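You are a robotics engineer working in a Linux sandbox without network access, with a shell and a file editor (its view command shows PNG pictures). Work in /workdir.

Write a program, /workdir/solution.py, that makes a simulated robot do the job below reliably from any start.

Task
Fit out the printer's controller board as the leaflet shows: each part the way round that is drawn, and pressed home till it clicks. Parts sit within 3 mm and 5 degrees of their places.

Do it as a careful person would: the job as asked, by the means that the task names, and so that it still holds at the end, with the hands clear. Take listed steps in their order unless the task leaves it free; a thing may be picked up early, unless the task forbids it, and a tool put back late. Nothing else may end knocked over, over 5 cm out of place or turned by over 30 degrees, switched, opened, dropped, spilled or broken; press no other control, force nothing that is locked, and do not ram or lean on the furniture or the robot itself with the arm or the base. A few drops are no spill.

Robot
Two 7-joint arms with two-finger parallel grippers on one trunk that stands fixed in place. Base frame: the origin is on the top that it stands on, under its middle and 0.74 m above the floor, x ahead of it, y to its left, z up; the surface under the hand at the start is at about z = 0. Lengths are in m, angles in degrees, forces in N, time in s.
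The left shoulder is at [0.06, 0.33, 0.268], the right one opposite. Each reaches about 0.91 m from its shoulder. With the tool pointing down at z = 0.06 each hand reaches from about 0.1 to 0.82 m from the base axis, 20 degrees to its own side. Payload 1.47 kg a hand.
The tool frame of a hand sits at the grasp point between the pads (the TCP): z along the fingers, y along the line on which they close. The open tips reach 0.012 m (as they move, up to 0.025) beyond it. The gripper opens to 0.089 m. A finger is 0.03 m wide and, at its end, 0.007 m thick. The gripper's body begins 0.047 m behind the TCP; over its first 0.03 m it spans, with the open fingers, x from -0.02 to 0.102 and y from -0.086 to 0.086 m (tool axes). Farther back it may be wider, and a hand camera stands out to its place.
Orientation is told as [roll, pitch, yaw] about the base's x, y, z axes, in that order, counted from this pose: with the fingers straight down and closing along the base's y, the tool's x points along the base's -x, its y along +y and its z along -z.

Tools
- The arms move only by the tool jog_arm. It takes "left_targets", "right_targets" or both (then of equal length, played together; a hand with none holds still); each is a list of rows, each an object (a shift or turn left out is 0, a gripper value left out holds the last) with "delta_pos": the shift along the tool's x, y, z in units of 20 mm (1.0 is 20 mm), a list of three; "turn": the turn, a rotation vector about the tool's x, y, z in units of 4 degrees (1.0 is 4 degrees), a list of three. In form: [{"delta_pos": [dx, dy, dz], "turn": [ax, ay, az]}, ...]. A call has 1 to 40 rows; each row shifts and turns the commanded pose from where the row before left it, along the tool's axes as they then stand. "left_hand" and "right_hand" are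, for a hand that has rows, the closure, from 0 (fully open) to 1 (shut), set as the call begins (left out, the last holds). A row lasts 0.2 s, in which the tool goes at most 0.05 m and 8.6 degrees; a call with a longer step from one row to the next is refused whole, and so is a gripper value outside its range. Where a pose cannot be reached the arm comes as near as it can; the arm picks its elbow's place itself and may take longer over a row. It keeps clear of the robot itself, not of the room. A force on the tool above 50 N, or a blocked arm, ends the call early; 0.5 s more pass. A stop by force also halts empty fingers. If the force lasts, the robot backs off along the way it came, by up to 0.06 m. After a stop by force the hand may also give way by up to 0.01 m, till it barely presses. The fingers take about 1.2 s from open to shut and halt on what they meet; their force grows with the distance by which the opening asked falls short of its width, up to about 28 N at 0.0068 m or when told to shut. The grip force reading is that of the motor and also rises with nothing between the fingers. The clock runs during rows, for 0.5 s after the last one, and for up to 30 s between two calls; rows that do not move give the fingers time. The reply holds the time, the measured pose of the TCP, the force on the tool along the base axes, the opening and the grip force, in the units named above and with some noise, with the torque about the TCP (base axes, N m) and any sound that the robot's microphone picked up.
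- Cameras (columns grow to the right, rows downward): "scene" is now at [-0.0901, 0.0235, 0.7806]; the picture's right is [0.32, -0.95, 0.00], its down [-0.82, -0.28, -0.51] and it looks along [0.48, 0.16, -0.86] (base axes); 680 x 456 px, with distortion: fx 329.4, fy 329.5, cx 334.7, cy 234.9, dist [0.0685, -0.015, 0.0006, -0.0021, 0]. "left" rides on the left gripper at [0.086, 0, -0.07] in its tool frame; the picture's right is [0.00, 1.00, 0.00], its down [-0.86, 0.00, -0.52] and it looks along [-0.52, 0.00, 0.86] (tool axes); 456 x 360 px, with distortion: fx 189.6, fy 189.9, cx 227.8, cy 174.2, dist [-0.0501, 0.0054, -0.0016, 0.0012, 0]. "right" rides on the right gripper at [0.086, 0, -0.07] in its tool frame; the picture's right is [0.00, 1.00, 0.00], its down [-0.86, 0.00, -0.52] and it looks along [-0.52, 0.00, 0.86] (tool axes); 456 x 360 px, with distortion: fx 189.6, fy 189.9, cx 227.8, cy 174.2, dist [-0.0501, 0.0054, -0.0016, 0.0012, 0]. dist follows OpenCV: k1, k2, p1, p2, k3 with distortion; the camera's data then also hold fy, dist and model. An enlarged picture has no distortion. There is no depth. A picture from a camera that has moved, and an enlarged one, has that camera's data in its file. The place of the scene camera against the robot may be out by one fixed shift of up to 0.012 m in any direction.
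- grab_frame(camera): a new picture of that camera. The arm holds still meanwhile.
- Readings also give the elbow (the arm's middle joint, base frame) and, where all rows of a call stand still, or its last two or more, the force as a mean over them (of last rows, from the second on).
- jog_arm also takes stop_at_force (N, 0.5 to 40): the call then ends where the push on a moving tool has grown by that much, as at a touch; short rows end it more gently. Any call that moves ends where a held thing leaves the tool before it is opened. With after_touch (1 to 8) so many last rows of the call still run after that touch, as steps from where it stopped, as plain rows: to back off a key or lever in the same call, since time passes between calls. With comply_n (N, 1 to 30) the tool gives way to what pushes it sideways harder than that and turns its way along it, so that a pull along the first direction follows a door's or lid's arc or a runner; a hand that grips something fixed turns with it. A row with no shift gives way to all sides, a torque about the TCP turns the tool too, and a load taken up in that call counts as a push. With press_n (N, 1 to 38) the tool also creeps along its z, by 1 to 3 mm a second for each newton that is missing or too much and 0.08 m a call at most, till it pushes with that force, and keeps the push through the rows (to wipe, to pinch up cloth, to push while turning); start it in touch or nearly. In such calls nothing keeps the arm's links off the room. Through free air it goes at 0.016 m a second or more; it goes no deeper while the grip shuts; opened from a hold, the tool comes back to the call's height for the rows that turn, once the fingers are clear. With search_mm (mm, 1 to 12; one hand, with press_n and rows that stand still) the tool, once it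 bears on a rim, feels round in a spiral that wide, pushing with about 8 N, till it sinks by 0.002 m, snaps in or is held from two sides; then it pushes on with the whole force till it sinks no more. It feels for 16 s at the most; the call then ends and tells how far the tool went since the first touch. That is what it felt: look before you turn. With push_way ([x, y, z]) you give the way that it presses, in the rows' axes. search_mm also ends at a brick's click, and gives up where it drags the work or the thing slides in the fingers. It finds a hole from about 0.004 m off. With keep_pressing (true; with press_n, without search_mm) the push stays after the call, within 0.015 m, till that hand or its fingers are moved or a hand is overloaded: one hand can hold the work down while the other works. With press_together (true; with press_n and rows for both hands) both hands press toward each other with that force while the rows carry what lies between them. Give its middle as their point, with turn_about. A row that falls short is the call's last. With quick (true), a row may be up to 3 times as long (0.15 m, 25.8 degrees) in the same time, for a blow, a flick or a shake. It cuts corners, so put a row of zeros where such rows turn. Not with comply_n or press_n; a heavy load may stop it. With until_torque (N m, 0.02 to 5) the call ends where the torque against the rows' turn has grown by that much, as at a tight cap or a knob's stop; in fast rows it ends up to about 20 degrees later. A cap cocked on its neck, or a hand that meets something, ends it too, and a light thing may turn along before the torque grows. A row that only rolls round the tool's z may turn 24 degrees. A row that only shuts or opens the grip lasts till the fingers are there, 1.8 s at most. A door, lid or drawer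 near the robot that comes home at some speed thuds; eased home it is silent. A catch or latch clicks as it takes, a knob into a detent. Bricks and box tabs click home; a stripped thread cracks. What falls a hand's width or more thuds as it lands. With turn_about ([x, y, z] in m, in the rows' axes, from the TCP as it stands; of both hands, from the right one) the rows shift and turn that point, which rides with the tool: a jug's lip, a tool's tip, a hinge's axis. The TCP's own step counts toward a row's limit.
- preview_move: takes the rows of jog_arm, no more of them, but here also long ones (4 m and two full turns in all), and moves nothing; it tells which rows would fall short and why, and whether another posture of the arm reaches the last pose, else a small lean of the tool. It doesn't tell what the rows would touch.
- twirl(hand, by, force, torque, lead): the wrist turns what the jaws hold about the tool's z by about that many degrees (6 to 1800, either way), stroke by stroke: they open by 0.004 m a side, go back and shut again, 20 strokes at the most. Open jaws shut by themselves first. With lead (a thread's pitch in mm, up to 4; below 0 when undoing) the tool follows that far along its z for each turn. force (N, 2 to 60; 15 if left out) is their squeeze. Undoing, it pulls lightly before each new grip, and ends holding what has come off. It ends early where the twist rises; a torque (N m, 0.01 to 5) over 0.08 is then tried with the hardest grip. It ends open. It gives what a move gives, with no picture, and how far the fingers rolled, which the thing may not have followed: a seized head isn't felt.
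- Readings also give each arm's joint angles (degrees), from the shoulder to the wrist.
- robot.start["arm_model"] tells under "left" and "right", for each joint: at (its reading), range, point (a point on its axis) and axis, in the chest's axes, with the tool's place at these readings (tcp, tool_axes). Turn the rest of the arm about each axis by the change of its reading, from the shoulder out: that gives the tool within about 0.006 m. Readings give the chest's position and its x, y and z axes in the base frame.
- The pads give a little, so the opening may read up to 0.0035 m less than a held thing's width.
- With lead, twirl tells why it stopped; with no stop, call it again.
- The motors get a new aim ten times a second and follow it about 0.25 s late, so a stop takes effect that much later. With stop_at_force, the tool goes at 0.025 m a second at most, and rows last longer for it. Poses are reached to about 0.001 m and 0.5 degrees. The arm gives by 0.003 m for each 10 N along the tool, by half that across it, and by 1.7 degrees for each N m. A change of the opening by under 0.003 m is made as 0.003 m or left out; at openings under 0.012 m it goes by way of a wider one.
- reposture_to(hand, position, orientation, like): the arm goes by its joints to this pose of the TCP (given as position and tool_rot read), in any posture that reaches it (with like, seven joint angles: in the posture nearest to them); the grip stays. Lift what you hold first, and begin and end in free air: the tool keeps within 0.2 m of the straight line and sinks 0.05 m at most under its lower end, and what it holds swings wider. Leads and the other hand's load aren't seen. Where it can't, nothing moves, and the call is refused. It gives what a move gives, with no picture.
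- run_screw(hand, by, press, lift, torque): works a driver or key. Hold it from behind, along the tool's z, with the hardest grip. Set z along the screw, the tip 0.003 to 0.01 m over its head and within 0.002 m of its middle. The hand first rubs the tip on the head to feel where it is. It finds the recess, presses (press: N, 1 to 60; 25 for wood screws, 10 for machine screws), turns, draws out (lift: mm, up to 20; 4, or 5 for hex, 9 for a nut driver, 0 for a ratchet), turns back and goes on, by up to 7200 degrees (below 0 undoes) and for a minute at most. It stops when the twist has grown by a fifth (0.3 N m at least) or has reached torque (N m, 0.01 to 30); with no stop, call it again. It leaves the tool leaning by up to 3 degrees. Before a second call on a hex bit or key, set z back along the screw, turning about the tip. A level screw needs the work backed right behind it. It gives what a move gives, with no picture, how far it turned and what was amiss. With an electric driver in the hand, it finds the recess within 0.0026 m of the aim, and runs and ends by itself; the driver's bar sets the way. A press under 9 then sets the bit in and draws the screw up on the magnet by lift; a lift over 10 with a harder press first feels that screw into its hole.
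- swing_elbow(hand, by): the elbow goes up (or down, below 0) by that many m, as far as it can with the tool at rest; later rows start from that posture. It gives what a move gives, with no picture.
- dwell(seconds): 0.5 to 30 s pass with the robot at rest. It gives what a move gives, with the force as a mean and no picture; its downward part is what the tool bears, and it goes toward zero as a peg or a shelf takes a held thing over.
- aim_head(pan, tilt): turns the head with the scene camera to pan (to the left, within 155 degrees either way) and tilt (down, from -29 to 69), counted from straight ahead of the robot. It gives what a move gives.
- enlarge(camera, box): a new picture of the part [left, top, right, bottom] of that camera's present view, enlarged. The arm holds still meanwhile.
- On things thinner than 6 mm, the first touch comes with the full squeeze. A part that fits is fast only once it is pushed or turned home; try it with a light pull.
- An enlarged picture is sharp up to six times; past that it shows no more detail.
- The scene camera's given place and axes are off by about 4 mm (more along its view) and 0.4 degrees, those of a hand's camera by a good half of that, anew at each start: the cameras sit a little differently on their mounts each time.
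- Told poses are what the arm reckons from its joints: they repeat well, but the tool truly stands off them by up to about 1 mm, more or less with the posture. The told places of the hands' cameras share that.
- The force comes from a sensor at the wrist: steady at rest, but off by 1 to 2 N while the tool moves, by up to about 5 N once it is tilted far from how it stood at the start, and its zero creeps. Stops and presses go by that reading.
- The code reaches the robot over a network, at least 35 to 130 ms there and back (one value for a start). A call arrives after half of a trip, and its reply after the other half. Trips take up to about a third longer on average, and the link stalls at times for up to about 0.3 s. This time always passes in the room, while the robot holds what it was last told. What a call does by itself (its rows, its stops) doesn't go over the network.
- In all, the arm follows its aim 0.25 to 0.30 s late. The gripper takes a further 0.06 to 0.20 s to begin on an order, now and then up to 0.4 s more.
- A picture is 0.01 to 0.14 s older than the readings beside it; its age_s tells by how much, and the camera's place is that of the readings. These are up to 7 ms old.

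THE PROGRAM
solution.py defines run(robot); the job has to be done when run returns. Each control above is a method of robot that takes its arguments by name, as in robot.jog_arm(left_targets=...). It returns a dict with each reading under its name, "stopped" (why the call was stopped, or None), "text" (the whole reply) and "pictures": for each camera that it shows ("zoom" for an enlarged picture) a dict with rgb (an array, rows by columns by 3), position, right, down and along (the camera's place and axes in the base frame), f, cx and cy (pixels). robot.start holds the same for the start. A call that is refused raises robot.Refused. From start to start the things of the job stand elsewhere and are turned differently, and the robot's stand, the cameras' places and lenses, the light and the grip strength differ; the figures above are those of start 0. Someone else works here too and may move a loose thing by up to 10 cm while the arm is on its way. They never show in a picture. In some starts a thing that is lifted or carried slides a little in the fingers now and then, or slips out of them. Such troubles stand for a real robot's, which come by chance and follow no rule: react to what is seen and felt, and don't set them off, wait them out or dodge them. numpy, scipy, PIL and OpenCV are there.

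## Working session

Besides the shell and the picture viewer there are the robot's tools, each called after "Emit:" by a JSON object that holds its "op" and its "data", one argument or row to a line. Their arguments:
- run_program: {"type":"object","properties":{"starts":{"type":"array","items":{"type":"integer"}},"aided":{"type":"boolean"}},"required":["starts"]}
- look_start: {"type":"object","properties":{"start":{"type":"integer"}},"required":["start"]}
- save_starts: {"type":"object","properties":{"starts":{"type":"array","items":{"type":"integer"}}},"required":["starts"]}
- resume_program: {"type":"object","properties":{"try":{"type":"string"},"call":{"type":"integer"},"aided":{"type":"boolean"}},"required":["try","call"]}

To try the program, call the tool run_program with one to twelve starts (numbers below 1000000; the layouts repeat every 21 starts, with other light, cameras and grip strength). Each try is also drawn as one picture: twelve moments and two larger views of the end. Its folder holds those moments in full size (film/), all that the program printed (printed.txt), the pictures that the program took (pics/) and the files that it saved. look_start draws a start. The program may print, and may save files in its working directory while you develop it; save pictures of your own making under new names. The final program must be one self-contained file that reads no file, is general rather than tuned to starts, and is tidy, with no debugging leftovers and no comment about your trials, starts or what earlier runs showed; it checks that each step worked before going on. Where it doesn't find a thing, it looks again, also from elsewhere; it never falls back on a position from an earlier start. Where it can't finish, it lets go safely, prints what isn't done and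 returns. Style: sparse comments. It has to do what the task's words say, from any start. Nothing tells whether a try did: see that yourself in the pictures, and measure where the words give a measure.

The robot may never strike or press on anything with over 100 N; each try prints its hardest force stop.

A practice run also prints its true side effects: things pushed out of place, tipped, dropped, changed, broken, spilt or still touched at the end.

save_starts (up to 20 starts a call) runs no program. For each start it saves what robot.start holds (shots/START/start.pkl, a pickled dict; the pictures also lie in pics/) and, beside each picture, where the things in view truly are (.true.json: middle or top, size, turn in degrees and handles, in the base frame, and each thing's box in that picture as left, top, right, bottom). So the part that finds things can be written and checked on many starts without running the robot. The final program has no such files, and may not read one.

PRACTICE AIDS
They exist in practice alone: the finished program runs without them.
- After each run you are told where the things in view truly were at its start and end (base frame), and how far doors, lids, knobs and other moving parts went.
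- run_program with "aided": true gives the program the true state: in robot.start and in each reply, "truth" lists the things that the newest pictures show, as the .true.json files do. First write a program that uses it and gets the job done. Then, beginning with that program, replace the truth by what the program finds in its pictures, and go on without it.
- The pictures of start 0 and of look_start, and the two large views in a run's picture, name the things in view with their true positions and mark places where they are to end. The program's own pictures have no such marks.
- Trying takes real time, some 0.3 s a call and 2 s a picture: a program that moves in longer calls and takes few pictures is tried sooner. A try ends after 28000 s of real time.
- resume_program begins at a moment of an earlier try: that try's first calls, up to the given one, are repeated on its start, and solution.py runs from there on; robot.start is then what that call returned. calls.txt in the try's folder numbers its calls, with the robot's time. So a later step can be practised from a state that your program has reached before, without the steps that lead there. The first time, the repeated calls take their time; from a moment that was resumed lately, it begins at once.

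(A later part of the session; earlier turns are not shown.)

Emit:
{"op": "run_program", "data": {
  "starts": [0,3,4,5,7,8],
  "aided": true
}}

```text
start 0: the program ran to its end; ended at 784 s after 821 calls; force stops 0; side effects: none; picture: runs/019_start0/film.png
truly, at the start (base frame, m): controller board middle [0.267, 0.364, 0.044], turned 119.0 degrees; pillar middle [0.205, 0.255, 0.018], turned 119.0 degrees; pillar middle [0.1, 0.194, 0.018], turned -23.0 degrees; yellow relay middle [0.115, 0.062, 0.008], turned 46.0 degrees; motor driver middle [0.423, 0.111, 0.008], turned -46.0 degrees; motor driver middle [0.668, 0.531, 0.008], turned 116.0 degrees; wide terminal middle [0.55, 0.245, 0.007], turned 76.0 degrees; motor driver middle [0.51, 0.301, 0.008], turned -135.0 degrees; motor driver middle [0.272, 0.165, 0.008], turned 120.0 degrees; blue fuse middle [0.066, 0.138, 0.002], turned -71.0 degrees; blue fuse middle [0.335, 0.175, 0.002], turned -95.0 degrees; radio module middle [0.209, 0.097, 0.008], turned 172.0 degrees; motor driver middle [0.621, 0.572, 0.008], turned 163.0 degrees; narrow terminal middle [0.186, 0.138, 0.007], turned -130.0 degrees; narrow terminal middle [0.35, -0.053, 0.007], turned 72.0 degrees; memory card middle [0.235, -0.023, 0.02], turned -146.0 degrees
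truly, at the end (base frame, m): controller board middle [0.267, 0.364, 0.044], turned 119.0 degrees; pillar middle [0.205, 0.255, 0.018], turned 119.0 degrees; pillar middle [0.1, 0.194, 0.018], turned -23.0 degrees; yellow relay middle [0.115, 0.062, 0.008], turned 46.0 degrees; motor driver middle [0.423, 0.111, 0.008], turned -46.0 degrees; motor driver middle [0.668, 0.531, 0.008], turned 116.0 degrees; wide terminal middle [0.55, 0.245, 0.007], turned 76.0 degrees; motor driver middle [0.51, 0.301, 0.008], turned -135.0 degrees; motor driver middle [0.265, -0.129, 0.012], turned -1.0 degrees; blue fuse middle [0.066, 0.138, 0.002], turned -71.0 degrees; blue fuse middle [0.291, 0.405, 0.058], turned -61.0 degrees; radio module middle [0.356, -0.206, 0.008], turned 90.0 degrees; motor driver middle [0.621, 0.572, 0.008], turned 163.0 degrees; narrow terminal middle [0.186, 0.138, 0.007], turned -130.0 degrees; narrow terminal middle [0.35, -0.053, 0.007], turned 72.0 degrees; memory card middle [0.235, -0.023, 0.02], turned -146.0 degrees

start 3: the program ran to its end; ended at 585 s after 541 calls; force stops 0; side effects: wb radio on the floor; picture: runs/019_start3/film.png
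truly, at the start (base frame, m): controller board middle [0.34, 0.27, 0.044], turned -134.0 degrees; pillar middle [0.265, 0.132, 0.018], turned -176.0 degrees; pillar middle [0.291, 0.092, 0.018], turned -53.0 degrees; yellow relay middle [0.217, 0.174, 0.008], turned -15.0 degrees; motor driver middle [0.592, 0.546, 0.008], turned 140.0 degrees; motor driver middle [0.714, 0.428, 0.008], turned -114.0 degrees; wide terminal middle [0.701, 0.482, 0.007], turned -28.0 degrees; motor driver middle [0.482, 0.486, 0.008], turned -154.0 degrees; motor driver middle [0.426, 0.182, 0.008], turned 166.0 degrees; blue fuse middle [0.255, 0.017, 0.002], turned 145.0 degrees; blue fuse middle [0.572, 0.371, 0.002], turned 80.0 degrees; radio module middle [0.191, 0.072, 0.008], turned -81.0 degrees; motor driver middle [0.53, 0.314, 0.008], turned 112.0 degrees; narrow terminal middle [0.228, -0.101, 0.007], turned 10.0 degrees; narrow terminal middle [0.354, 0.136, 0.007], turned -88.0 degrees; memory card middle [0.331, 0.002, 0.02], turned -143.0 degrees
truly, at the end (base frame, m): controller board middle [0.339, 0.27, 0.044], turned -134.0 degrees; pillar middle [0.265, 0.132, 0.018], turned -176.0 degrees; pillar middle [0.291, 0.092, 0.018], turned -53.0 degrees; yellow relay middle [0.217, 0.174, 0.008], turned -15.0 degrees; motor driver middle [0.592, 0.546, 0.008], turned 140.0 degrees; motor driver middle [0.714, 0.428, 0.008], turned -114.0 degrees; wide terminal middle [0.701, 0.482, 0.007], turned -28.0 degrees; motor driver middle [0.482, 0.486, 0.008], turned -154.0 degrees; motor driver middle [0.426, 0.182, 0.008], turned 166.0 degrees; blue fuse middle [0.255, 0.017, 0.002], turned 145.0 degrees; blue fuse middle [0.572, 0.371, 0.002], turned 80.0 degrees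; radio module middle [-0.105, 0.711, -0.732], turned 60.0 degrees; motor driver middle [0.53, 0.314, 0.008], turned 112.0 degrees; narrow terminal middle [0.228, -0.101, 0.007], turned 10.0 degrees; narrow terminal middle [0.325, -0.205, 0.011], turned -90.0 degrees; fan bridge middle [0.739, 0.302, 0.009], turned -106.0 degrees

start 4: the program ran to its end; ended at 663 s after 431 calls; force stops 8, the hardest at 51 N; side effects: none; picture: runs/019_start4/film.png
truly, at the start (base frame, m): controller board middle [0.408, 0.215, 0.044], turned -25.0 degrees; pillar middle [0.275, 0.076, 0.018], turned -83.0 degrees; pillar middle [0.344, 0.385, 0.018], turned 166.0 degrees; yellow relay middle [0.314, -0.096, 0.008], turned -50.0 degrees; motor driver middle [0.544, 0.369, 0.008], turned 127.0 degrees; motor driver middle [0.447, 0.589, 0.008], turned -27.0 degrees; wide terminal middle [0.507, 0.408, 0.007], turned -145.0 degrees; motor driver middle [0.404, 0.028, 0.008], turned -74.0 degrees; motor driver middle [0.605, 0.432, 0.008], turned -43.0 degrees; blue fuse middle [0.227, 0.196, 0.002], turned -78.0 degrees; blue fuse middle [0.415, -0.058, 0.002], turned -8.0 degrees; radio module middle [0.293, 0.338, 0.008], turned -12.0 degrees; motor driver middle [0.504, 0.467, 0.008], turned -143.0 degrees; narrow terminal middle [0.142, 0.056, 0.007], turned 117.0 degrees; narrow terminal middle [0.242, 0.281, 0.007], turned -33.0 degrees; memory card middle [0.248, -0.048, 0.02], turned -135.0 degrees
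truly, at the end (base frame, m): controller board middle [0.497, 0.256, 0.044], turned -29.0 degrees; pillar middle [0.438, 0.33, 0.06], turned 176.0 degrees; yellow relay middle [0.314, -0.096, 0.008], turned -50.0 degrees; motor driver middle [0.544, 0.369, 0.008], turned 127.0 degrees; motor driver middle [0.447, 0.589, 0.008], turned -27.0 degrees; wide terminal middle [0.507, 0.408, 0.007], turned -145.0 degrees; motor driver middle [0.404, 0.028, 0.008], turned -74.0 degrees; motor driver middle [0.605, 0.432, 0.008], turned -43.0 degrees; blue fuse middle [0.227, 0.196, 0.002], turned -78.0 degrees; blue fuse middle [0.415, -0.058, 0.002], turned -8.0 degrees; radio module middle [0.293, 0.338, 0.008], turned -12.0 degrees; motor driver middle [0.504, 0.467, 0.008], turned -143.0 degrees; narrow terminal middle [0.142, 0.056, 0.007], turned 117.0 degrees; narrow terminal middle [0.242, 0.281, 0.007], turned -33.0 degrees; memory card middle [0.248, -0.048, 0.02], turned -135.0 degrees; fan bridge middle [0.515, 0.287, 0.087], turned -29.0 degrees

start 5: the program ran to its end; ended at 405 s after 270 calls; force stops 2, the hardest at 51 N; side effects: none; picture: runs/019_start5/film.png
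truly, at the start (base frame, m): controller board middle [0.283, 0.252, 0.044], turned -117.0 degrees; pillar middle [0.291, -0.067, 0.018], turned -98.0 degrees; pillar middle [0.071, 0.064, 0.018], turned -170.0 degrees; yellow relay middle [0.395, 0.054, 0.008], turned -40.0 degrees; motor driver middle [0.657, 0.472, 0.008], turned 166.0 degrees; motor driver middle [0.478, 0.294, 0.008], turned 0.0 degrees; wide terminal middle [0.324, 0.52, 0.007], turned 34.0 degrees; motor driver middle [0.452, 0.39, 0.008], turned -8.0 degrees; motor driver middle [0.683, 0.425, 0.008], turned -104.0 degrees; blue fuse middle [0.456, 0.218, 0.002], turned -43.0 degrees; blue fuse middle [0.534, 0.244, 0.002], turned 170.0 degrees; radio module middle [0.443, 0.17, 0.008], turned 48.0 degrees; motor driver middle [0.374, 0.125, 0.008], turned -132.0 degrees; narrow terminal middle [0.07, 0.168, 0.007], turned -85.0 degrees; narrow terminal middle [0.146, 0.102, 0.007], turned -113.0 degrees; memory card middle [0.188, -0.046, 0.02], turned -127.0 degrees
truly, at the end (base frame, m): controller board middle [0.283, 0.249, 0.044], turned -117.0 degrees; pillar middle [0.418, 0.218, 0.007], turned -71.0 degrees; pillar middle [0.275, 0.154, 0.06], turned 174.0 degrees; yellow relay middle [0.232, -0.22, 0.016], turned 0.0 degrees; motor driver middle [0.657, 0.472, 0.008], turned 166.0 degrees; motor driver middle [0.478, 0.294, 0.008], turned 0.0 degrees; wide terminal middle [0.28, 0.336, 0.054], turned 63.0 degrees; motor driver middle [0.452, 0.39, 0.008], turned -8.0 degrees; motor driver middle [0.683, 0.425, 0.008], turned -104.0 degrees; blue fuse middle [0.456, 0.218, 0.002], turned -43.0 degrees; blue fuse middle [0.534, 0.244, 0.002], turned 170.0 degrees; radio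 module middle [0.443, 0.17, 0.008], turned 48.0 degrees; motor driver middle [0.374, 0.125, 0.008], turned -132.0 degrees; narrow terminal middle [0.07, 0.168, 0.007], turned -85.0 degrees; narrow terminal middle [0.146, 0.102, 0.007], turned -113.0 degrees; memory card middle [0.188, -0.046, 0.02], turned -127.0 degrees

start 7: the program ran to its end; ended at 242 s after 155 calls; force stops 0; side effects: none; picture: runs/019_start7/film.png
truly, at the start (base frame, m): controller board middle [0.365, 0.242, 0.044], turned -135.0 degrees; pillar middle [0.232, -0.096, 0.018], turned -163.0 degrees; pillar middle [0.298, 0.339, 0.018], turned 111.0 degrees; yellow relay middle [0.187, 0.263, 0.008], turned -35.0 degrees; motor driver middle [0.576, 0.37, 0.008], turned 21.0 degrees; motor driver middle [0.396, 0.116, 0.008], turned -173.0 degrees; wide terminal middle [0.49, 0.332, 0.007], turned 118.0 degrees; motor driver middle [0.445, 0.507, 0.008], turned -113.0 degrees; motor driver middle [0.368, 0.435, 0.008], turned -44.0 degrees; blue fuse middle [0.501, 0.239, 0.002], turned 139.0 degrees; blue fuse middle [0.182, 0.15, 0.002], turned -15.0 degrees; radio module middle [0.238, 0.146, 0.008], turned -72.0 degrees; motor driver middle [0.337, 0.398, 0.008], turned -130.0 degrees; narrow terminal middle [0.472, 0.164, 0.007], turned -138.0 degrees; narrow terminal middle [0.364, -0.026, 0.007], turned -105.0 degrees; memory card middle [0.229, -0.014, 0.02], turned -121.0 degrees
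truly, at the end (base frame, m): controller board middle [0.365, 0.242, 0.044], turned -136.0 degrees; pillar middle [0.232, -0.096, 0.018], turned -163.0 degrees; pillar middle [0.298, 0.339, 0.018], turned 111.0 degrees; yellow relay middle [0.187, 0.263, 0.008], turned -35.0 degrees; motor driver middle [0.576, 0.37, 0.008], turned 21.0 degrees; motor driver middle [0.39, 0.216, 0.056], turned -136.0 degrees; wide terminal middle [0.49, 0.332, 0.007], turned 118.0 degrees; motor driver middle [0.445, 0.507, 0.008], turned -113.0 degrees; motor driver middle [0.368, 0.435, 0.008], turned -44.0 degrees; blue fuse middle [0.501, 0.239, 0.002], turned 139.0 degrees; blue fuse middle [0.182, 0.15, 0.002], turned -15.0 degrees; radio module middle [0.238, 0.146, 0.008], turned -72.0 degrees; motor driver middle [0.37, 0.196, 0.056], turned -135.0 degrees; narrow terminal middle [0.472, 0.164, 0.007], turned -138.0 degrees; narrow terminal middle [0.364, -0.026, 0.007], turned -105.0 degrees; memory card middle [0.409, 0.29, 0.058], turned -135.0 degrees

start 8: the program ran to its end; ended at 468 s after 468 calls; force stops 0; side effects: none; picture: runs/019_start8/film.png
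truly, at the start (base frame, m): controller board middle [0.345, 0.203, 0.044], turned -131.0 degrees; pillar middle [0.091, 0.045, 0.018], turned -23.0 degrees; pillar middle [0.33, 0.014, 0.018], turned 147.0 degrees; yellow relay middle [0.137, -0.041, 0.008], turned 164.0 degrees; motor driver middle [0.465, 0.443, 0.008], turned 131.0 degrees; motor driver middle [0.493, 0.314, 0.008], turned -107.0 degrees; wide terminal middle [0.59, 0.362, 0.007], turned 46.0 degrees; motor driver middle [0.373, 0.38, 0.008], turned -102.0 degrees; motor driver middle [0.436, 0.068, 0.008], turned 66.0 degrees; blue fuse middle [0.236, 0.323, 0.002], turned 58.0 degrees; blue fuse middle [0.196, 0.279, 0.002], turned 66.0 degrees; radio module middle [0.183, 0.102, 0.008], turned 150.0 degrees; motor driver middle [0.5, 0.376, 0.008], turned 20.0 degrees; narrow terminal middle [0.346, -0.104, 0.007], turned 56.0 degrees; narrow terminal middle [0.377, 0.082, 0.007], turned -133.0 degrees; memory card middle [0.173, -0.088, 0.02], turned -140.0 degrees
truly, at the end (base frame, m): controller board middle [0.345, 0.203, 0.044], turned -131.0 degrees; pillar middle [0.091, 0.045, 0.018], turned -23.0 degrees; pillar middle [0.33, 0.014, 0.018], turned 147.0 degrees; yellow relay middle [0.231, 0.091, 0.012], turned 179.0 degrees; motor driver middle [0.465, 0.443, 0.008], turned 131.0 degrees; motor driver middle [0.493, 0.314, 0.008], turned -107.0 degrees; wide terminal middle [0.59, 0.362, 0.007], turned 46.0 degrees; motor driver middle [0.373, 0.38, 0.008], turned -102.0 degrees; motor driver middle [0.436, 0.068, 0.008], turned 66.0 degrees; blue fuse middle [0.236, 0.323, 0.002], turned 58.0 degrees; blue fuse middle [0.196, 0.279, 0.002], turned 66.0 degrees; radio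 module middle [0.183, 0.102, 0.008], turned 150.0 degrees; motor driver middle [0.5, 0.376, 0.008], turned 20.0 degrees; narrow terminal middle [0.346, -0.104, 0.007], turned 56.0 degrees; narrow terminal middle [0.317, 0.235, 0.054], turned 49.0 degrees; memory card middle [0.173, -0.088, 0.02], turned -140.0 degrees
```

```bash
cd /workdir; cat tmp/fk1.txt; cut -c1-200 runs/019_start7/log.txt | grep -v ' rep \| find ' | head -90
```

```text
4 driv 42/2 driv 46/1 driv 45/1 driv 47/1 driv 47/1 radi 18/1 card 24/1 narr 38/1 narr 62/2 wide 39/2 rela 38/1 fuse 45/3 fuse 25/2!there is no way to take up a fuse pill 23/1 pill 20/7 fan  21/0 T 583 lay 2 trouble 11 follow 0
0 driv 37/2 driv 44/3 driv 42/1 driv 72/3 driv 73/4 radi 28/1 card 33/1 narr 31/1 narr 40/1 wide 41/2 rela 34/1 fuse 42/2 fuse 29/2!there is no way to take up a fuse pill 22/1 pill 37/4 fan  27/1 T 639 lay 3 trouble 11 follow 0
7 driv 38/1 driv 43/1 driv 42/1 driv 45/2 driv 44/1 radi 18/1 card 29/1 narr 38/1 narr 56/2 wide 65/2 rela 44/1 fuse 41/2 fuse 28/2!there is no way to take up a fuse pill 30/2 pill 21/1 fan  22/0 T 605 lay 3 trouble 11 follow 0
6s c5 mount left [1.9 -1.2 -1.9 -0.1 0.1 0.0] 0.88
11s c9 mount right [1.6 1.1 -2.2 0.0 0.0 0.2] 0.83
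17s c21 sweep leaflet 1.56 [490.3 34.2 0.9]
17s c21 sweep board 2.04 [363.5 236.6 -3.7]
17s c21 sweep fan bridge 1.01 [742.0 257.4 -1.5]
17s c21 sweep holder 1.19 [251.3 21.2 -0.3]
17s c21 missing [] 52
17s c21 == card 0 real 137
    . 53s c25 again holder 1.21 1.00 [-5.0 -0.3 0.3 -0.6 -0.3 0.6]
    . 53s c25 again pillar 1.00 1.00 [1.9 -0.6 0.5 -0.1 0.6 -0.7]
    . 53s c25 again radio 1.17 1.00 [-0.2 -0.8 -0.8 -0.1 0.1 1.5]
53s c26 card [np.float64(0.91), np.float64(0.06)] [0.1 -0.9 -0.2 0.2 -0.2 -0.0]
53s c26 way card [229.4 -13.8 20.3] left open 14.12 2.12 tilt 0.83
    . 57s c28 again holder 1.09 1.00 [-0.5 -0.3 1.2 -0.2 0.4 -0.2]
    . 57s c28 again narrow terminal 1.77 1.00 [-0.2 -0.1 0.6 0.1 -1.5 0.3]
    . 59s c30 fit card 0.86 [0.1 0.2 -0.0 -0.9 -1.2 -0.6]
66s c35 shut left card 2.10 for 2.12 F [24.0] [0.2 -0.2 -0.2] [-0.1 0.5 -0.6 0.2 -0.2 0.2]
    . 68s c37 held card stayed 0.32 0.70 slid 0.31 [-3.3 -0.3 6.8 -1.1 -7.6 0.7]
    . 68s c37 fit card 0.98 [-0.2 0.1 0.0 -0.8 -0.9 -0.6]
    . 70s c39 held card stayed 0.30 0.70 slid 0.30 [-1.5 -0.1 0.3 -0.1 7.4 -0.1]
    . 70s c39 fit card 0.98 [-0.0 0.0 0.0 0.1 0.0 -0.1]
    . 70s c40 again board 1.43 0.81 [0.6 -1.4 3.7 -0.3 0.8 0.2]
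    . 70s c40 fit board 0.74 [-0.1 -0.2 -0.4 -0.1 -0.2 0.0]
    . 74s c42 held card stayed 0.24 0.70 slid 0.26 [-3.1 -0.1 5.2 -0.0 -1.0 0.2]
    . 74s c42 fit card 0.94 [0.0 0.1 -0.0 0.1 -0.1 -0.0]
    . 74s c42 fit board 0.68 [-0.0 -0.3 -0.5 0.1 -0.1 -0.0]
    . 74s c42 fit board 0.54 [0.0 -0.2 -0.1 0.0 0.0 -0.1]
    . 77s c45 aim [0.5 -0.2 0.1 0.1 -0.2 0.3]
    . 79s c46 ! jog_arm stopped in row 6 (left hand): the force on the tool changed by as much as was asked; the commanded pose now li {}
79s c46 touch card left [0.8 0.6 -9.8 0.1 -0.2 -0.3] travel 10.00 [0.2 0.1 0.5] 0
    . 83s c47 ! jog_arm stopped in row 3 (left hand): it sank and bears again, or is held from two sides; the commanded pose is now th {}
83s c47 searched [1.8 -0.2 -2.8 -0.2 -0.0 -0.1] [0.3 0.3 0.8] 0
    . 84s c48 push 10 [-0.6 -0.6 9.5] -0.20 0
    . 86s c49 ! jog_arm None {'heard': 'snap'}
    . 86s c49 push 17 [4.5 0.8 9.1] -4.10 1
87s c50 in card left [1.8 -0.3 1.3 -0.1 -0.1 -0.2] 1
90s c53 FITTED card [('memory card', [0.409, 0.291, 0.058], -135.0, 2)] [408.2 290.4 60.5] -135.32
90s c53 == driver 0 real 286
90s c53 way driver [395.9 114.6 7.3] left open 32.33 20.33 tilt 0.00
    . 92s c55 again driver 2.04 1.00 [-0.2 1.2 -1.0 2.3 0.1 0.1]
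    . 96s c57 fit driver 0.96 [-0.1 0.1 -0.1 -0.1 0.3 0.0]
101s c60 shut left driver 20.30 for 20.33 F [27.6] [0.1 -0.3 -0.2] [-0.0 0.0 -0.4 -0.1 -0.1 0.2]
    . 102s c62 held driver stayed 2.14 0.98 slid 2.05 [-0.3 0.1 0.6 0.0 -0.3 0.0]
    . 102s c62 fit driver 0.98 [-0.0 -0.1 -0.4 -0.1 0.2 -0.1]
    . 107s c65 held driver stayed 1.92 0.98 slid -0.00 [-1.4 -0.1 -12.4 -0.4 -26.0 -0.1]
    . 107s c65 fit driver 0.99 [-0.0 0.1 -0.0 -0.0 -0.1 -0.0]
    . 110s c67 fit driver 0.97 [0.1 0.4 0.5 0.4 -0.4 0.4]
    . 111s c69 fit driver 0.95 [-0.4 0.0 -1.2 -0.1 -0.2 -0.1]
    . 111s c69 meet [0.7 0.1 -1.2 -0.3 -0.2 0.6]
115s c71 shut right driver 13.30 for 13.00 F [28.1] [0.0 0.6 0.1] [0.1 -0.0 0.5 0.1 -0.0 0.3]
    . 117s c74 held driver stayed 1.35 0.77 slid 1.36 [-2.3 0.1 3.6 -0.4 2.2 0.1]
    . 117s c74 fit driver 0.94 [-0.1 0.2 -0.1 -0.2 -1.0 -0.2]
    . 124s c78 held driver stayed 1.01 0.72 slid 1.13 [-2.0 0.2 2.8 0.3 1.4 -0.1]
    . 124s c78 fit driver 0.93 [-0.0 -0.1 -0.0 0.1 -0.1 -0.1]
    . 124s c79 again board 1.56 0.83 [0.3 -0.8 -1.0 -0.8 -1.0 -0.1]
    . 124s c79 fit board 0.63 [-0.1 -0.1 -0.1 0.2 0.2 -0.0]
    . 128s c81 held driver stayed 1.00 0.71 slid 1.10 [-2.0 0.2 2.7 0.2 1.0 -0.2]
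    . 128s c81 fit driver 0.87 [0.0 -0.0 -0.0 0.5 -0.5 0.1]
    . 128s c81 fit board 0.61 [-0.0 0.1 -0.2 0.0 -0.0 -0.0]
    . 128s c81 fit board 0.60 [-0.1 0.1 0.0 0.0 -0.0 -0.0]
    . 131s c84 aim [0.0 -0.5 -0.3 0.3 -0.0 0.1]
    . 134s c85 ! jog_arm stopped in row 10 (right hand): the force on the tool changed by as much as was asked; the commanded pose now  {}
134s c85 touch driver right [-0.1 -0.0 -2.7 -0.0 -0.5 0.0] travel 6.00 [0.7 0.5 0.9] 0
    . 135s c86 push 10 [0.5 -0.2 10.3] -0.10 0
    . 137s c87 push 17 [-0.1 0.2 18.6] -0.20 0
139s c88 in driver right [-0.9 -0.0 -4.9 -0.1 -0.2 -0.1] 0
139s c88 TROUBLE the driver does not go in
    . 141s c91 held driver stayed 1.11 0.70 slid 1.06 [-1.6 0.2 2.6 0.4 7.1 0.1]
    . 141s c91 fit driver 0.90 [-0.0 0.0 -0.1 -0.5 0.7 0.0]
    . 141s c92 again board 1.57 0.82 [-0.4 -0.1 0.8 0.2 -0.2 0.2]
    . 141s c92 fit board 0.63 [-0.1 -0.1 0.0 0.2 -0.0 -0.1]
    . 144s c94 held driver stayed 0.93 0.70 slid 1.07 [-2.2 0.1 2.8 0.2 0.7 -0.2]
    . 144s c94 fit driver 0.89 [0.1 0.0 -0.0 0.5 -0.4 0.4]
    . 144s c94 fit board 0.66 [0.2 -0.2 0.6 0.0 -0.1 -0.0]
    . 144s c94 fit board 0.74 [0.3 0.1 -0.1 -0.0 0.0 -0.0]
    . 148s c97 aim [0.9 -0.0 -0.2 0.0 0.2 -0.3]
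    . 150s c98 ! jog_arm stopped in row 7 (right hand): the force on the tool changed by as much as was asked; the commanded pose now l {}
150s c98 touch driver right [-0.1 0.4 -5.1 0.3 -0.1 0.2] travel 6.00 [0.0 -0.3 -0.2] 0
    . 160s c99 ! jog_arm stopped in row 3 (right hand): it sank and bears again, or is held from two sides; the commanded pose is now t {}
160s c99 searched [1.9 -1.4 -1.4 -1.6 -2.1 -0.8] [-0.4 0.3 1.8] 0
    . 161s c100 push 10 [0.3 0.0 10.5] -0.20 0
    . 163s c101 push 17 [-0.2 -0.6 17.9] -0.40 0
165s c102 in driver right [1.5 -1.4 -1.9 -1.6 -1.7 -0.8] 0
    . 171s c107 ! jog_arm stopped in row 8 (right hand): the force on the tool changed by as much as was asked; the commanded pose now l {}
171s c107 proud driver 2.62 True [-0.4 0.2 -2.6 0.1 -0.0 -0.2]
    . 172s c108 push 16 [0.5 0.0 17.2] -0.50 0
    . 174s c109 ! jog_arm None {'heard': 'snap'}
    . 174s c109 push 24 [1.2 1.0 23.3] -1.50 1
176s c110 pressed driver 3.32 1
178s c112 FITTED driver [('motor driver', [0.39, 0.216, 0.056], -136.0, 0)] [390.5 216.7 54.6] -135.33
```

```bash
cd /workdir && cat > lg.py <<'E'
import sys,re
run=sys.argv[1]; a=int(sys.argv[2]) if len(sys.argv)>2 else 0; b=int(sys.argv[3]) if len(sys.argv)>3 else 10**9; v=int(sys.argv[4]) if len(sys.argv)>4 else 0
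import glob
out=[];last=None
for l in open(glob.glob(f'runs/{run}*/log.txt')[0] if '/' not in run else run):
    m=re.match(r'\s*(\. )?(\d+)s c(\d+) (.*)',l)
    if not m: out.append(l.rstrip()); continue
    sub,t,c,txt=m.groups(); c=int(c)
    if not a<=c<=b: continue
    w=txt.split()[0]
    if w in('rep','find','sweep','mount') and v<3: continue
    if v<2 and w=='!' and ('changed by as much' in txt): continue
    if v<2 and w=='!' and 'heard' in txt: txt='HEARD '+txt.split("'heard': ")[1]
    if v<1 and sub and w in('fit','held','again','aim','meet','push','!','touch'): continue
    txt=txt.replace('np.float64','').replace('-0.0 ','0 ').replace(' 0.0 ',' 0 ')
    out.append(f'c{c} {txt[:150]}')
print('\n'.join(out))
E
python lg.py 019_start7 112 999 1; python lg.py 019_start0 | head -70
```

```text
c112 FITTED driver [('motor driver', [0.39, 0.216, 0.056], -136.0, 0)] [390.5 216.7 54.6] -135.33
c112 == driver 1 real 520
c112 way driver [336.4 396.2 7.6] left open 32.33 20.33 tilt 0.00
c117 again driver 2.04 1.00 [-0.8 0.7 -2.0 0.2 0.3 0.3]
c117 again driver 2.22 1.00 [-0.1 -2.2 -1.1 0.3 -0.3 0.2]
c117 again pillar 0.89 1.00 [2.2 1.4 0.3 -0.5 0.3 -4.9]
c119 fit driver 0.97 [0.0 0 0 -0.1 0.1 0.1]
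c124 shut left driver 20.30 for 20.33 F [28.2] [0.3 -0.1 -0.1] [0.6 -0.2 1.2 -0.3 -0.1 0.2]
c126 held driver stayed 2.05 0.98 slid 2.06 [-0.9 0.1 1.2 0.1 0 0.2]
c126 fit driver 0.98 [0.1 -0.1 -0.4 0 0.1 -0.1]
c129 held driver stayed 1.86 0.97 slid 0.01 [-0.8 -0.1 -12.8 -0.6 -28.4 -0.2]
c129 fit driver 0.97 [0 0 0 0 -0.1 0.0]
c131 fit driver 0.92 [-0.5 0 0 -0.9 -0.2 -0.0]
c133 fit driver 0.91 [-0.3 0.1 -1.2 0.1 -0.1 0.1]
c133 meet [0.4 -0.2 -2.0 -0.3 0.8 0.1]
c135 shut right driver 12.90 for 13.00 F [28.2] [-0.7 0 0.3] [-0.3 -0.3 -0.3 -0.1 0 0.1]
c138 held driver stayed 1.31 0.72 slid 1.31 [-2.6 0.2 2.7 0.4 3.6 -0.2]
c138 fit driver 0.97 [0.1 -0.6 0 1.2 0.9 0.2]
c142 held driver stayed 1.15 0.72 slid 1.15 [-2.0 0 2.8 -0.5 5.7 0.1]
c142 fit driver 0.85 [0.1 0 0.1 -2.1 1.8 -0.4]
c143 again board 1.47 0.81 [0.9 -0.5 -0.6 0.2 -0.1 0.1]
c143 fit board 0.65 [-0.2 -0.1 0 0.2 0 -0.0]
c145 held driver stayed 1.07 0.72 slid 0.75 [0.3 -0.1 2.7 -0.4 4.7 0.1]
c145 fit driver 0.84 [0.1 0.1 -0.1 0.1 0.5 0.0]
c145 fit board 0.61 [0.2 0 0.4 -0.3 0.1 0.1]
c145 fit board 0.68 [0.5 -0.4 0 0 0 0.1]
c148 aim [0.4 0.3 -0.5 0.2 0.5 -0.1]
c149 touch driver right [-0.2 0.3 -1.2 0.2 -0.2 -0.1] travel 6.00 [-0.3 -1.6 3.9] 0
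c150 push 10 [-0.1 -1.4 11.0] -0.50 0
c151 HEARD 'snap'}
c151 push 17 [0.4 1.9 16.4] -1.20 1
c152 in driver right [-0.4 0.2 0.1 0.2 0 0.1] 1
c155 FITTED driver [('motor driver', [0.37, 0.196, 0.056], -135.0, 0)] [370.2 196.6 54.7] -135.09
c155 END real 685
c21 missing [] 46
c21 == driver 0 real 118
c21 way driver [274.1 160.6 7.6] right open 32.33 20.33 tilt 0.00
c32 shut right driver 20.30 for 20.33 F [28.2] [-0.2 0.2 -0.1] [-0.3 0.7 0.6 0.1 -0.1 0.1]
c43 shut left driver 14.10 for 13.40 F [28.3] [0.1 0.8 0.7] [-0.1 -0.4 -0.3 0.1 -0.2 0.3]
c47 TROUBLE reposture_to was refused: it found no way there; nothing moved
c48 TROUBLE reposture_to was refused: it found no way there; nothing moved
c48 TROUBLE reposture_to was refused: it found no way there; nothing moved
c48 TROUBLE reposture_to was refused: it found no way there; nothing moved
c48 TROUBLE reposture_to was refused: it found no way there; nothing moved
c48 TROUBLE reposture_to was refused: it found no way there; nothing moved
c48 TROUBLE reposture_to was refused: it found no way there; nothing moved
c48 TROUBLE reposture_to was refused: it found no way there; nothing moved
c48 TROUBLE reposture_to was refused: it found no way there; nothing moved
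c48 TROUBLE reposture_to was refused: it found no way there; nothing moved
c48 TROUBLE reposture_to was refused: it found no way there; nothing moved
c48 GIVEUP reposture_to was refused: it found no way there; nothing moved
c48 lay driver [265.0 -130.0 0.0]
c59 == fuse 0 real 311
c59 way fuse [335.2 175.2 2.4] right open 30.00 18.00 tilt 0.00
c68 shut right fuse 18.40 for 18.00 F [27.8] [-0.1 -0.8 3.1] [0.3 -0.4 -0.7 0 0.1 0.1]
c81 shut left fuse 5.50 for 5.00 F [26.6] [-0.2 0.9 0.1] [0.0 -0.4 0.4 -0.4 0 0.3]
c93 touch fuse left [-0.5 -0.5 -7.1 -0.3 -0.1 -0.1] travel 6.50 [-0.4 0.3 0.1] 0
c94 searched [0.1 0 -2.8 -0.6 0.8 -1.1] [4.8 -0.7 8.2] 0
c97 in fuse left [0.1 0.1 -2.7 -0.3 0.5 -0.2] 0
c102 proud fuse 5.57 True [0.2 0.7 -5.6 -0.1 0.2 -0.2]
c103 TROUBLE the fuse does not click home
c105 way fuse [291.1 405.1 52.4] left open 17.00 5.00 tilt 0.17
c107 TROUBLE the fuse is not where it was
c107 search fuse [291.1 405.1 0.0] 36
c115 search fuse [211.1 365.1 0.0] 10
c124 search fuse [291.1 325.1 0.0] 4
c132 search fuse [171.1 445.1 0.0] 1
c140 search fuse [251.1 485.1 0.0] 0
c163 search fuse [480.0 460.0 0.0] 308
c172 search fuse [240.0 -180.0 0.0] 224
c181 search fuse [320.0 100.0 0.0] 165
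c189 search fuse [800.0 420.0 0.0] 107
c198 search fuse [120.0 380.0 0.0] 70
c207 search fuse [40.0 -500.0 0.0] 42
c207 search fuse [640.0 660.0 0.0] 36
c216 search fuse [80.0 20.0 0.0] 28
c227 search fuse [40.0 -420.0 0.0] 15
c227 TROUBLE no fuse is to be seen
c228 search fuse [560.0 180.0 0.0] 11
c236 search fuse [120.0 -460.0 0.0] 3
c236 search fuse [0.0 -260.0 0.0] 2
c236 TROUBLE no clear way
c237 search fuse [0.0 260.0 0.0] 1
c246 search fuse [360.0 620.0 0.0] 0
c247 TROUBLE the arm took another posture
c262 search fuse [480.0 460.0 0.0] 308
c271 search fuse [240.0 -180.0 0.0] 229
c280 search fuse [360.0 140.0 0.0] 170
c288 search fuse [760.0 340.0 0.0] 118
c296 search fuse [120.0 380.0 0.0] 80
c305 search fuse [680.0 620.0 0.0] 53
c314 search fuse [80.0 20.0 0.0] 35
c325 search fuse [40.0 -500.0 0.0] 15
c325 search fuse [40.0 -420.0 0.0] 11
c325 search fuse [520.0 260.0 0.0] 10
c334 search fuse [120.0 -460.0 0.0] 2
c334 search fuse [0.0 -260.0 0.0] 1
c344 search fuse [0.0 260.0 0.0] 0
c370 search fuse [480.0 460.0 0.0] 308
c379 TROUBLE no fuse is to be seen
c379 search fuse [240.0 -180.0 0.0] 223
c388 search fuse [360.0 140.0 0.0] 164
c396 search fuse [760.0 340.0 0.0] 115
c404 search fuse [80.0 100.0 0.0] 80
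```

```bash
cd /workdir && python lg.py 019_start0 78 107 1; python lg.py 019_start0 | grep -v ' search ' | tail -32; echo; python lg.py 019_start3 | grep -v ' search ' | head -70
```

```text
c78 fit fuse 0.81 [0.9 -0.1 -0.2 -0.1 0.2 -0.2]
c78 meet [1.2 0.3 0.9 -0.5 0.2 0.6]
c81 shut left fuse 5.50 for 5.00 F [26.6] [-0.2 0.9 0.1] [0.0 -0.4 0.4 -0.4 0 0.3]
c84 held fuse stayed 0.37 0.84 slid 0.41 [-1.1 0.2 2.1 0.4 0.9 -0.2]
c84 fit fuse 0.90 [0.3 -0.3 0 0.8 -0.1 0.4]
c86 held fuse stayed 0.58 0.84 slid 0.61 [-1.6 0.1 2.2 -0.1 1.2 0.1]
c86 fit fuse 1.00 [0.1 0.1 -0.1 0 -1.2 -0.5]
c87 again board 1.84 0.89 [-0.3 2.5 2.0 0.8 1.4 1.1]
c87 fit board 0.80 [-0.2 -0.1 -0.1 0 -0.1 -0.1]
c89 held fuse stayed 0.68 0.84 slid 0.66 [-3.0 0.1 3.1 0.5 -0.5 -0.2]
c89 fit fuse 0.97 [0.1 0 -0.2 0.9 -0.5 0.4]
c89 fit board 0.81 [0.0 0 0.1 0.1 0 -0.0]
c89 fit board 0.93 [-0.2 -0.1 0 0 0 -0.1]
c92 aim [0.0 0.5 -0.3 0.2 0.1 -0.1]
c93 touch fuse left [-0.5 -0.5 -7.1 -0.3 -0.1 -0.1] travel 6.50 [-0.4 0.3 0.1] 0
c94 searched [0.1 0 -2.8 -0.6 0.8 -1.1] [4.8 -0.7 8.2] 0
c95 push 10 [0.9 2.1 7.7] 0.00 0
c96 push 17 [-1.4 0.4 19.7] -0.10 0
c97 in fuse left [0.1 0.1 -2.7 -0.3 0.5 -0.2] 0
c102 proud fuse 5.57 True [0.2 0.7 -5.6 -0.1 0.2 -0.2]
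c103 TROUBLE the fuse does not click home
c105 way fuse [291.1 405.1 52.4] left open 17.00 5.00 tilt 0.17
c107 again fuse -0.03 0.32 [28.4 -11.5 0.1 -67.6 -65.5 -72.2]
c107 TROUBLE the fuse is not where it was
c107 search fuse [291.1 405.1 0.0] 36
c97 in fuse left [0.1 0.1 -2.7 -0.3 0.5 -0.2] 0
c102 proud fuse 5.57 True [0.2 0.7 -5.6 -0.1 0.2 -0.2]
c103 TROUBLE the fuse does not click home
c105 way fuse [291.1 405.1 52.4] left open 17.00 5.00 tilt 0.17
c107 TROUBLE the fuse is not where it was
c227 TROUBLE no fuse is to be seen
c236 TROUBLE no clear way
c247 TROUBLE the arm took another posture
c379 TROUBLE no fuse is to be seen
c444 TROUBLE no clear way
c561 TROUBLE no fuse is to be seen
c571 TROUBLE reposture_to was refused: it found no way there; nothing moved
c676 TROUBLE no fuse is to be seen
c776 TROUBLE no clear way
c776 GIVEUP no clear way
c776 == radio 0 real 1647
c776 way radio [206.9 97.9 7.8] left open 26.50 14.50 tilt 0.16
c786 shut left radio 14.80 for 14.50 F [28.3] [0.6 -0.1 2.5] [0.6 0.2 0.1 0 0.1 -0.3]
c789 TROUBLE reposture_to was refused: it found no way there; nothing moved
c789 TROUBLE reposture_to was refused: it found no way there; nothing moved
c789 TROUBLE reposture_to was refused: it found no way there; nothing moved
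c789 TROUBLE reposture_to was refused: it found no way there; nothing moved
c789 TROUBLE reposture_to was refused: it found no way there; nothing moved
c789 TROUBLE reposture_to was refused: it found no way there; nothing moved
c789 TROUBLE reposture_to was refused: it found no way there; nothing moved
c789 TROUBLE reposture_to was refused: it found no way there; nothing moved
c789 TROUBLE reposture_to was refused: it found no way there; nothing moved
c789 TROUBLE reposture_to was refused: it found no way there; nothing moved
c789 TROUBLE reposture_to was refused: it found no way there; nothing moved
c789 GIVEUP reposture_to was refused: it found no way there; nothing moved
c789 lay radio [352.0 -205.0 0.0]
c798 END real 1729

c21 missing [] 50
c21 == radio 0 real 143
c21 way radio [189.2 65.3 7.8] right open 26.50 14.50 tilt 0.05
c31 shut right radio 0.00 for 14.50 F [22.4] [0.2 0.1 0.2] [-0.1 -0.6 0.4 0 -0.1 -0.0]
c31 TROUBLE the fingers did not close on the radio
c32 way radio [190.6 71.7 7.3] right open 26.50 14.50 tilt 0.91
c34 TROUBLE the radio is not where it was
c43 way radio [129.2 98.4 8.2] right open 26.50 14.50 tilt 0.22
c52 shut right radio 14.80 for 14.50 F [27.9] [-0.2 -0.2 2.0] [-0.4 -0.4 -0.5 0 0 -0.1]
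c61 touch radio right [-0.4 -0.4 -7.1 -0.2 0.1 0.0] travel 6.00 [-0.2 -0.1 0.3] 0
c62 searched [-1.7 3.3 -5.1 1.3 1.5 -0.8] [-0.4 -0.1 1.0] 0
c62 TROUBLE the radio does not go in
c72 touch radio right [-0.5 -0.5 -6.6 -0.3 -0.1 -0.4] travel 6.00 [-1.8 -1.6 0.2] 0
c73 searched [-1.8 0 -5.2 0.2 2.4 -0.8] [-0.7 -0.4 0.8] 0
c73 TROUBLE the radio does not go in
c83 touch radio right [-0.3 -0.1 -6.9 -0.1 0.2 -0.2] travel 6.00 [-0.4 -0.7 0.3] 0
c84 searched [-1.9 2.3 -5.0 1.1 2.0 -1.6] [-0.1 -0.6 0.8] 0
c84 TROUBLE the radio does not go in
c85 lay radio [172.9 22.1 0.0]
c91 way radio [174.9 20.2 7.1] right open 26.50 14.50 tilt 0.05
c100 shut right radio 14.80 for 14.50 F [28.2] [0.0 0.4 1.7] [0.4 0.3 -0.8 0 -0.1 -0.3]
c105 lay radio [357.1 -232.9 0.0]
c106 TROUBLE reposture_to was refused: it found no way there; nothing moved
c107 lay radio [148.0 80.0 0.0]
c108 TROUBLE the radio slipped out of the fingers
c230 TROUBLE no radio is to be seen
c349 TROUBLE no radio is to be seen
c439 TROUBLE no radio is to be seen
c451 TROUBLE the arm took another posture
c451 GIVEUP the arm took another posture
c457 == card 0 real 1154
c462 card [(0.87), (-0.01)] [0.1 -0.9 -0.2 0 -0.4 0.1]
c462 way card [330.3 2.2 20.5] left open 14.12 2.12 tilt 1.04
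c472 shut left card 2.00 for 2.12 F [24.5] [0.6 0.2 -0.2] [0.3 0.1 0.4 0.2 -0.2 0.0]
c483 touch card left [0.1 0.1 -9.7 0.3 0 0.4] travel 10.00 [-0.6 -0.3 0.7] 0
c484 searched [-0.7 -0.3 -2.8 0 0.2 0.4] [0.2 -0.2 0.4] 0
c487 in card left [-0.5 -0.3 0.7 0 0 0.5] 1
c490 FITTED card [('memory card', [0.382, 0.32, 0.058], -133.0, 2)] [381.5 319.7 59.2] -133.49
c490 == narrow terminal 0 real 1253
c490 way narrow terminal [352.6 136.1 6.6] left open 28.02 16.02 tilt 0.00
c497 shut left narrow terminal 16.40 for 16.02 F [27.5] [0.2 0.8 0.1] [-0.2 0 -0.4 -0.1 -0.3 0.2]
c508 shut right narrow terminal 16.40 for 16.00 F [28.0] [-0.5 0.1 0.5] [-0.1 -0.1 -0.1 -0.2 0.1 0.2]
c513 TROUBLE reposture_to was refused: it found no way there; nothing moved
c514 TROUBLE reposture_to was refused: it found no way there; nothing moved
c515 TROUBLE reposture_to was refused: it found no way there; nothing moved
c515 TROUBLE reposture_to was refused: it found no way there; nothing moved
c515 TROUBLE reposture_to was refused: it found no way there; nothing moved
c515 TROUBLE reposture_to was refused: it found no way there; nothing moved
c515 TROUBLE reposture_to was refused: it found no way there; nothing moved
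c515 TROUBLE reposture_to was refused: it found no way there; nothing moved
c515 TROUBLE reposture_to was refused: it found no way there; nothing moved
c515 TROUBLE reposture_to was refused: it found no way there; nothing moved
c515 TROUBLE reposture_to was refused: it found no way there; nothing moved
c515 GIVEUP reposture_to was refused: it found no way there; nothing moved
c515 lay narrow terminal [325.0 -205.0 -0.2]
c529 END real 1400
```

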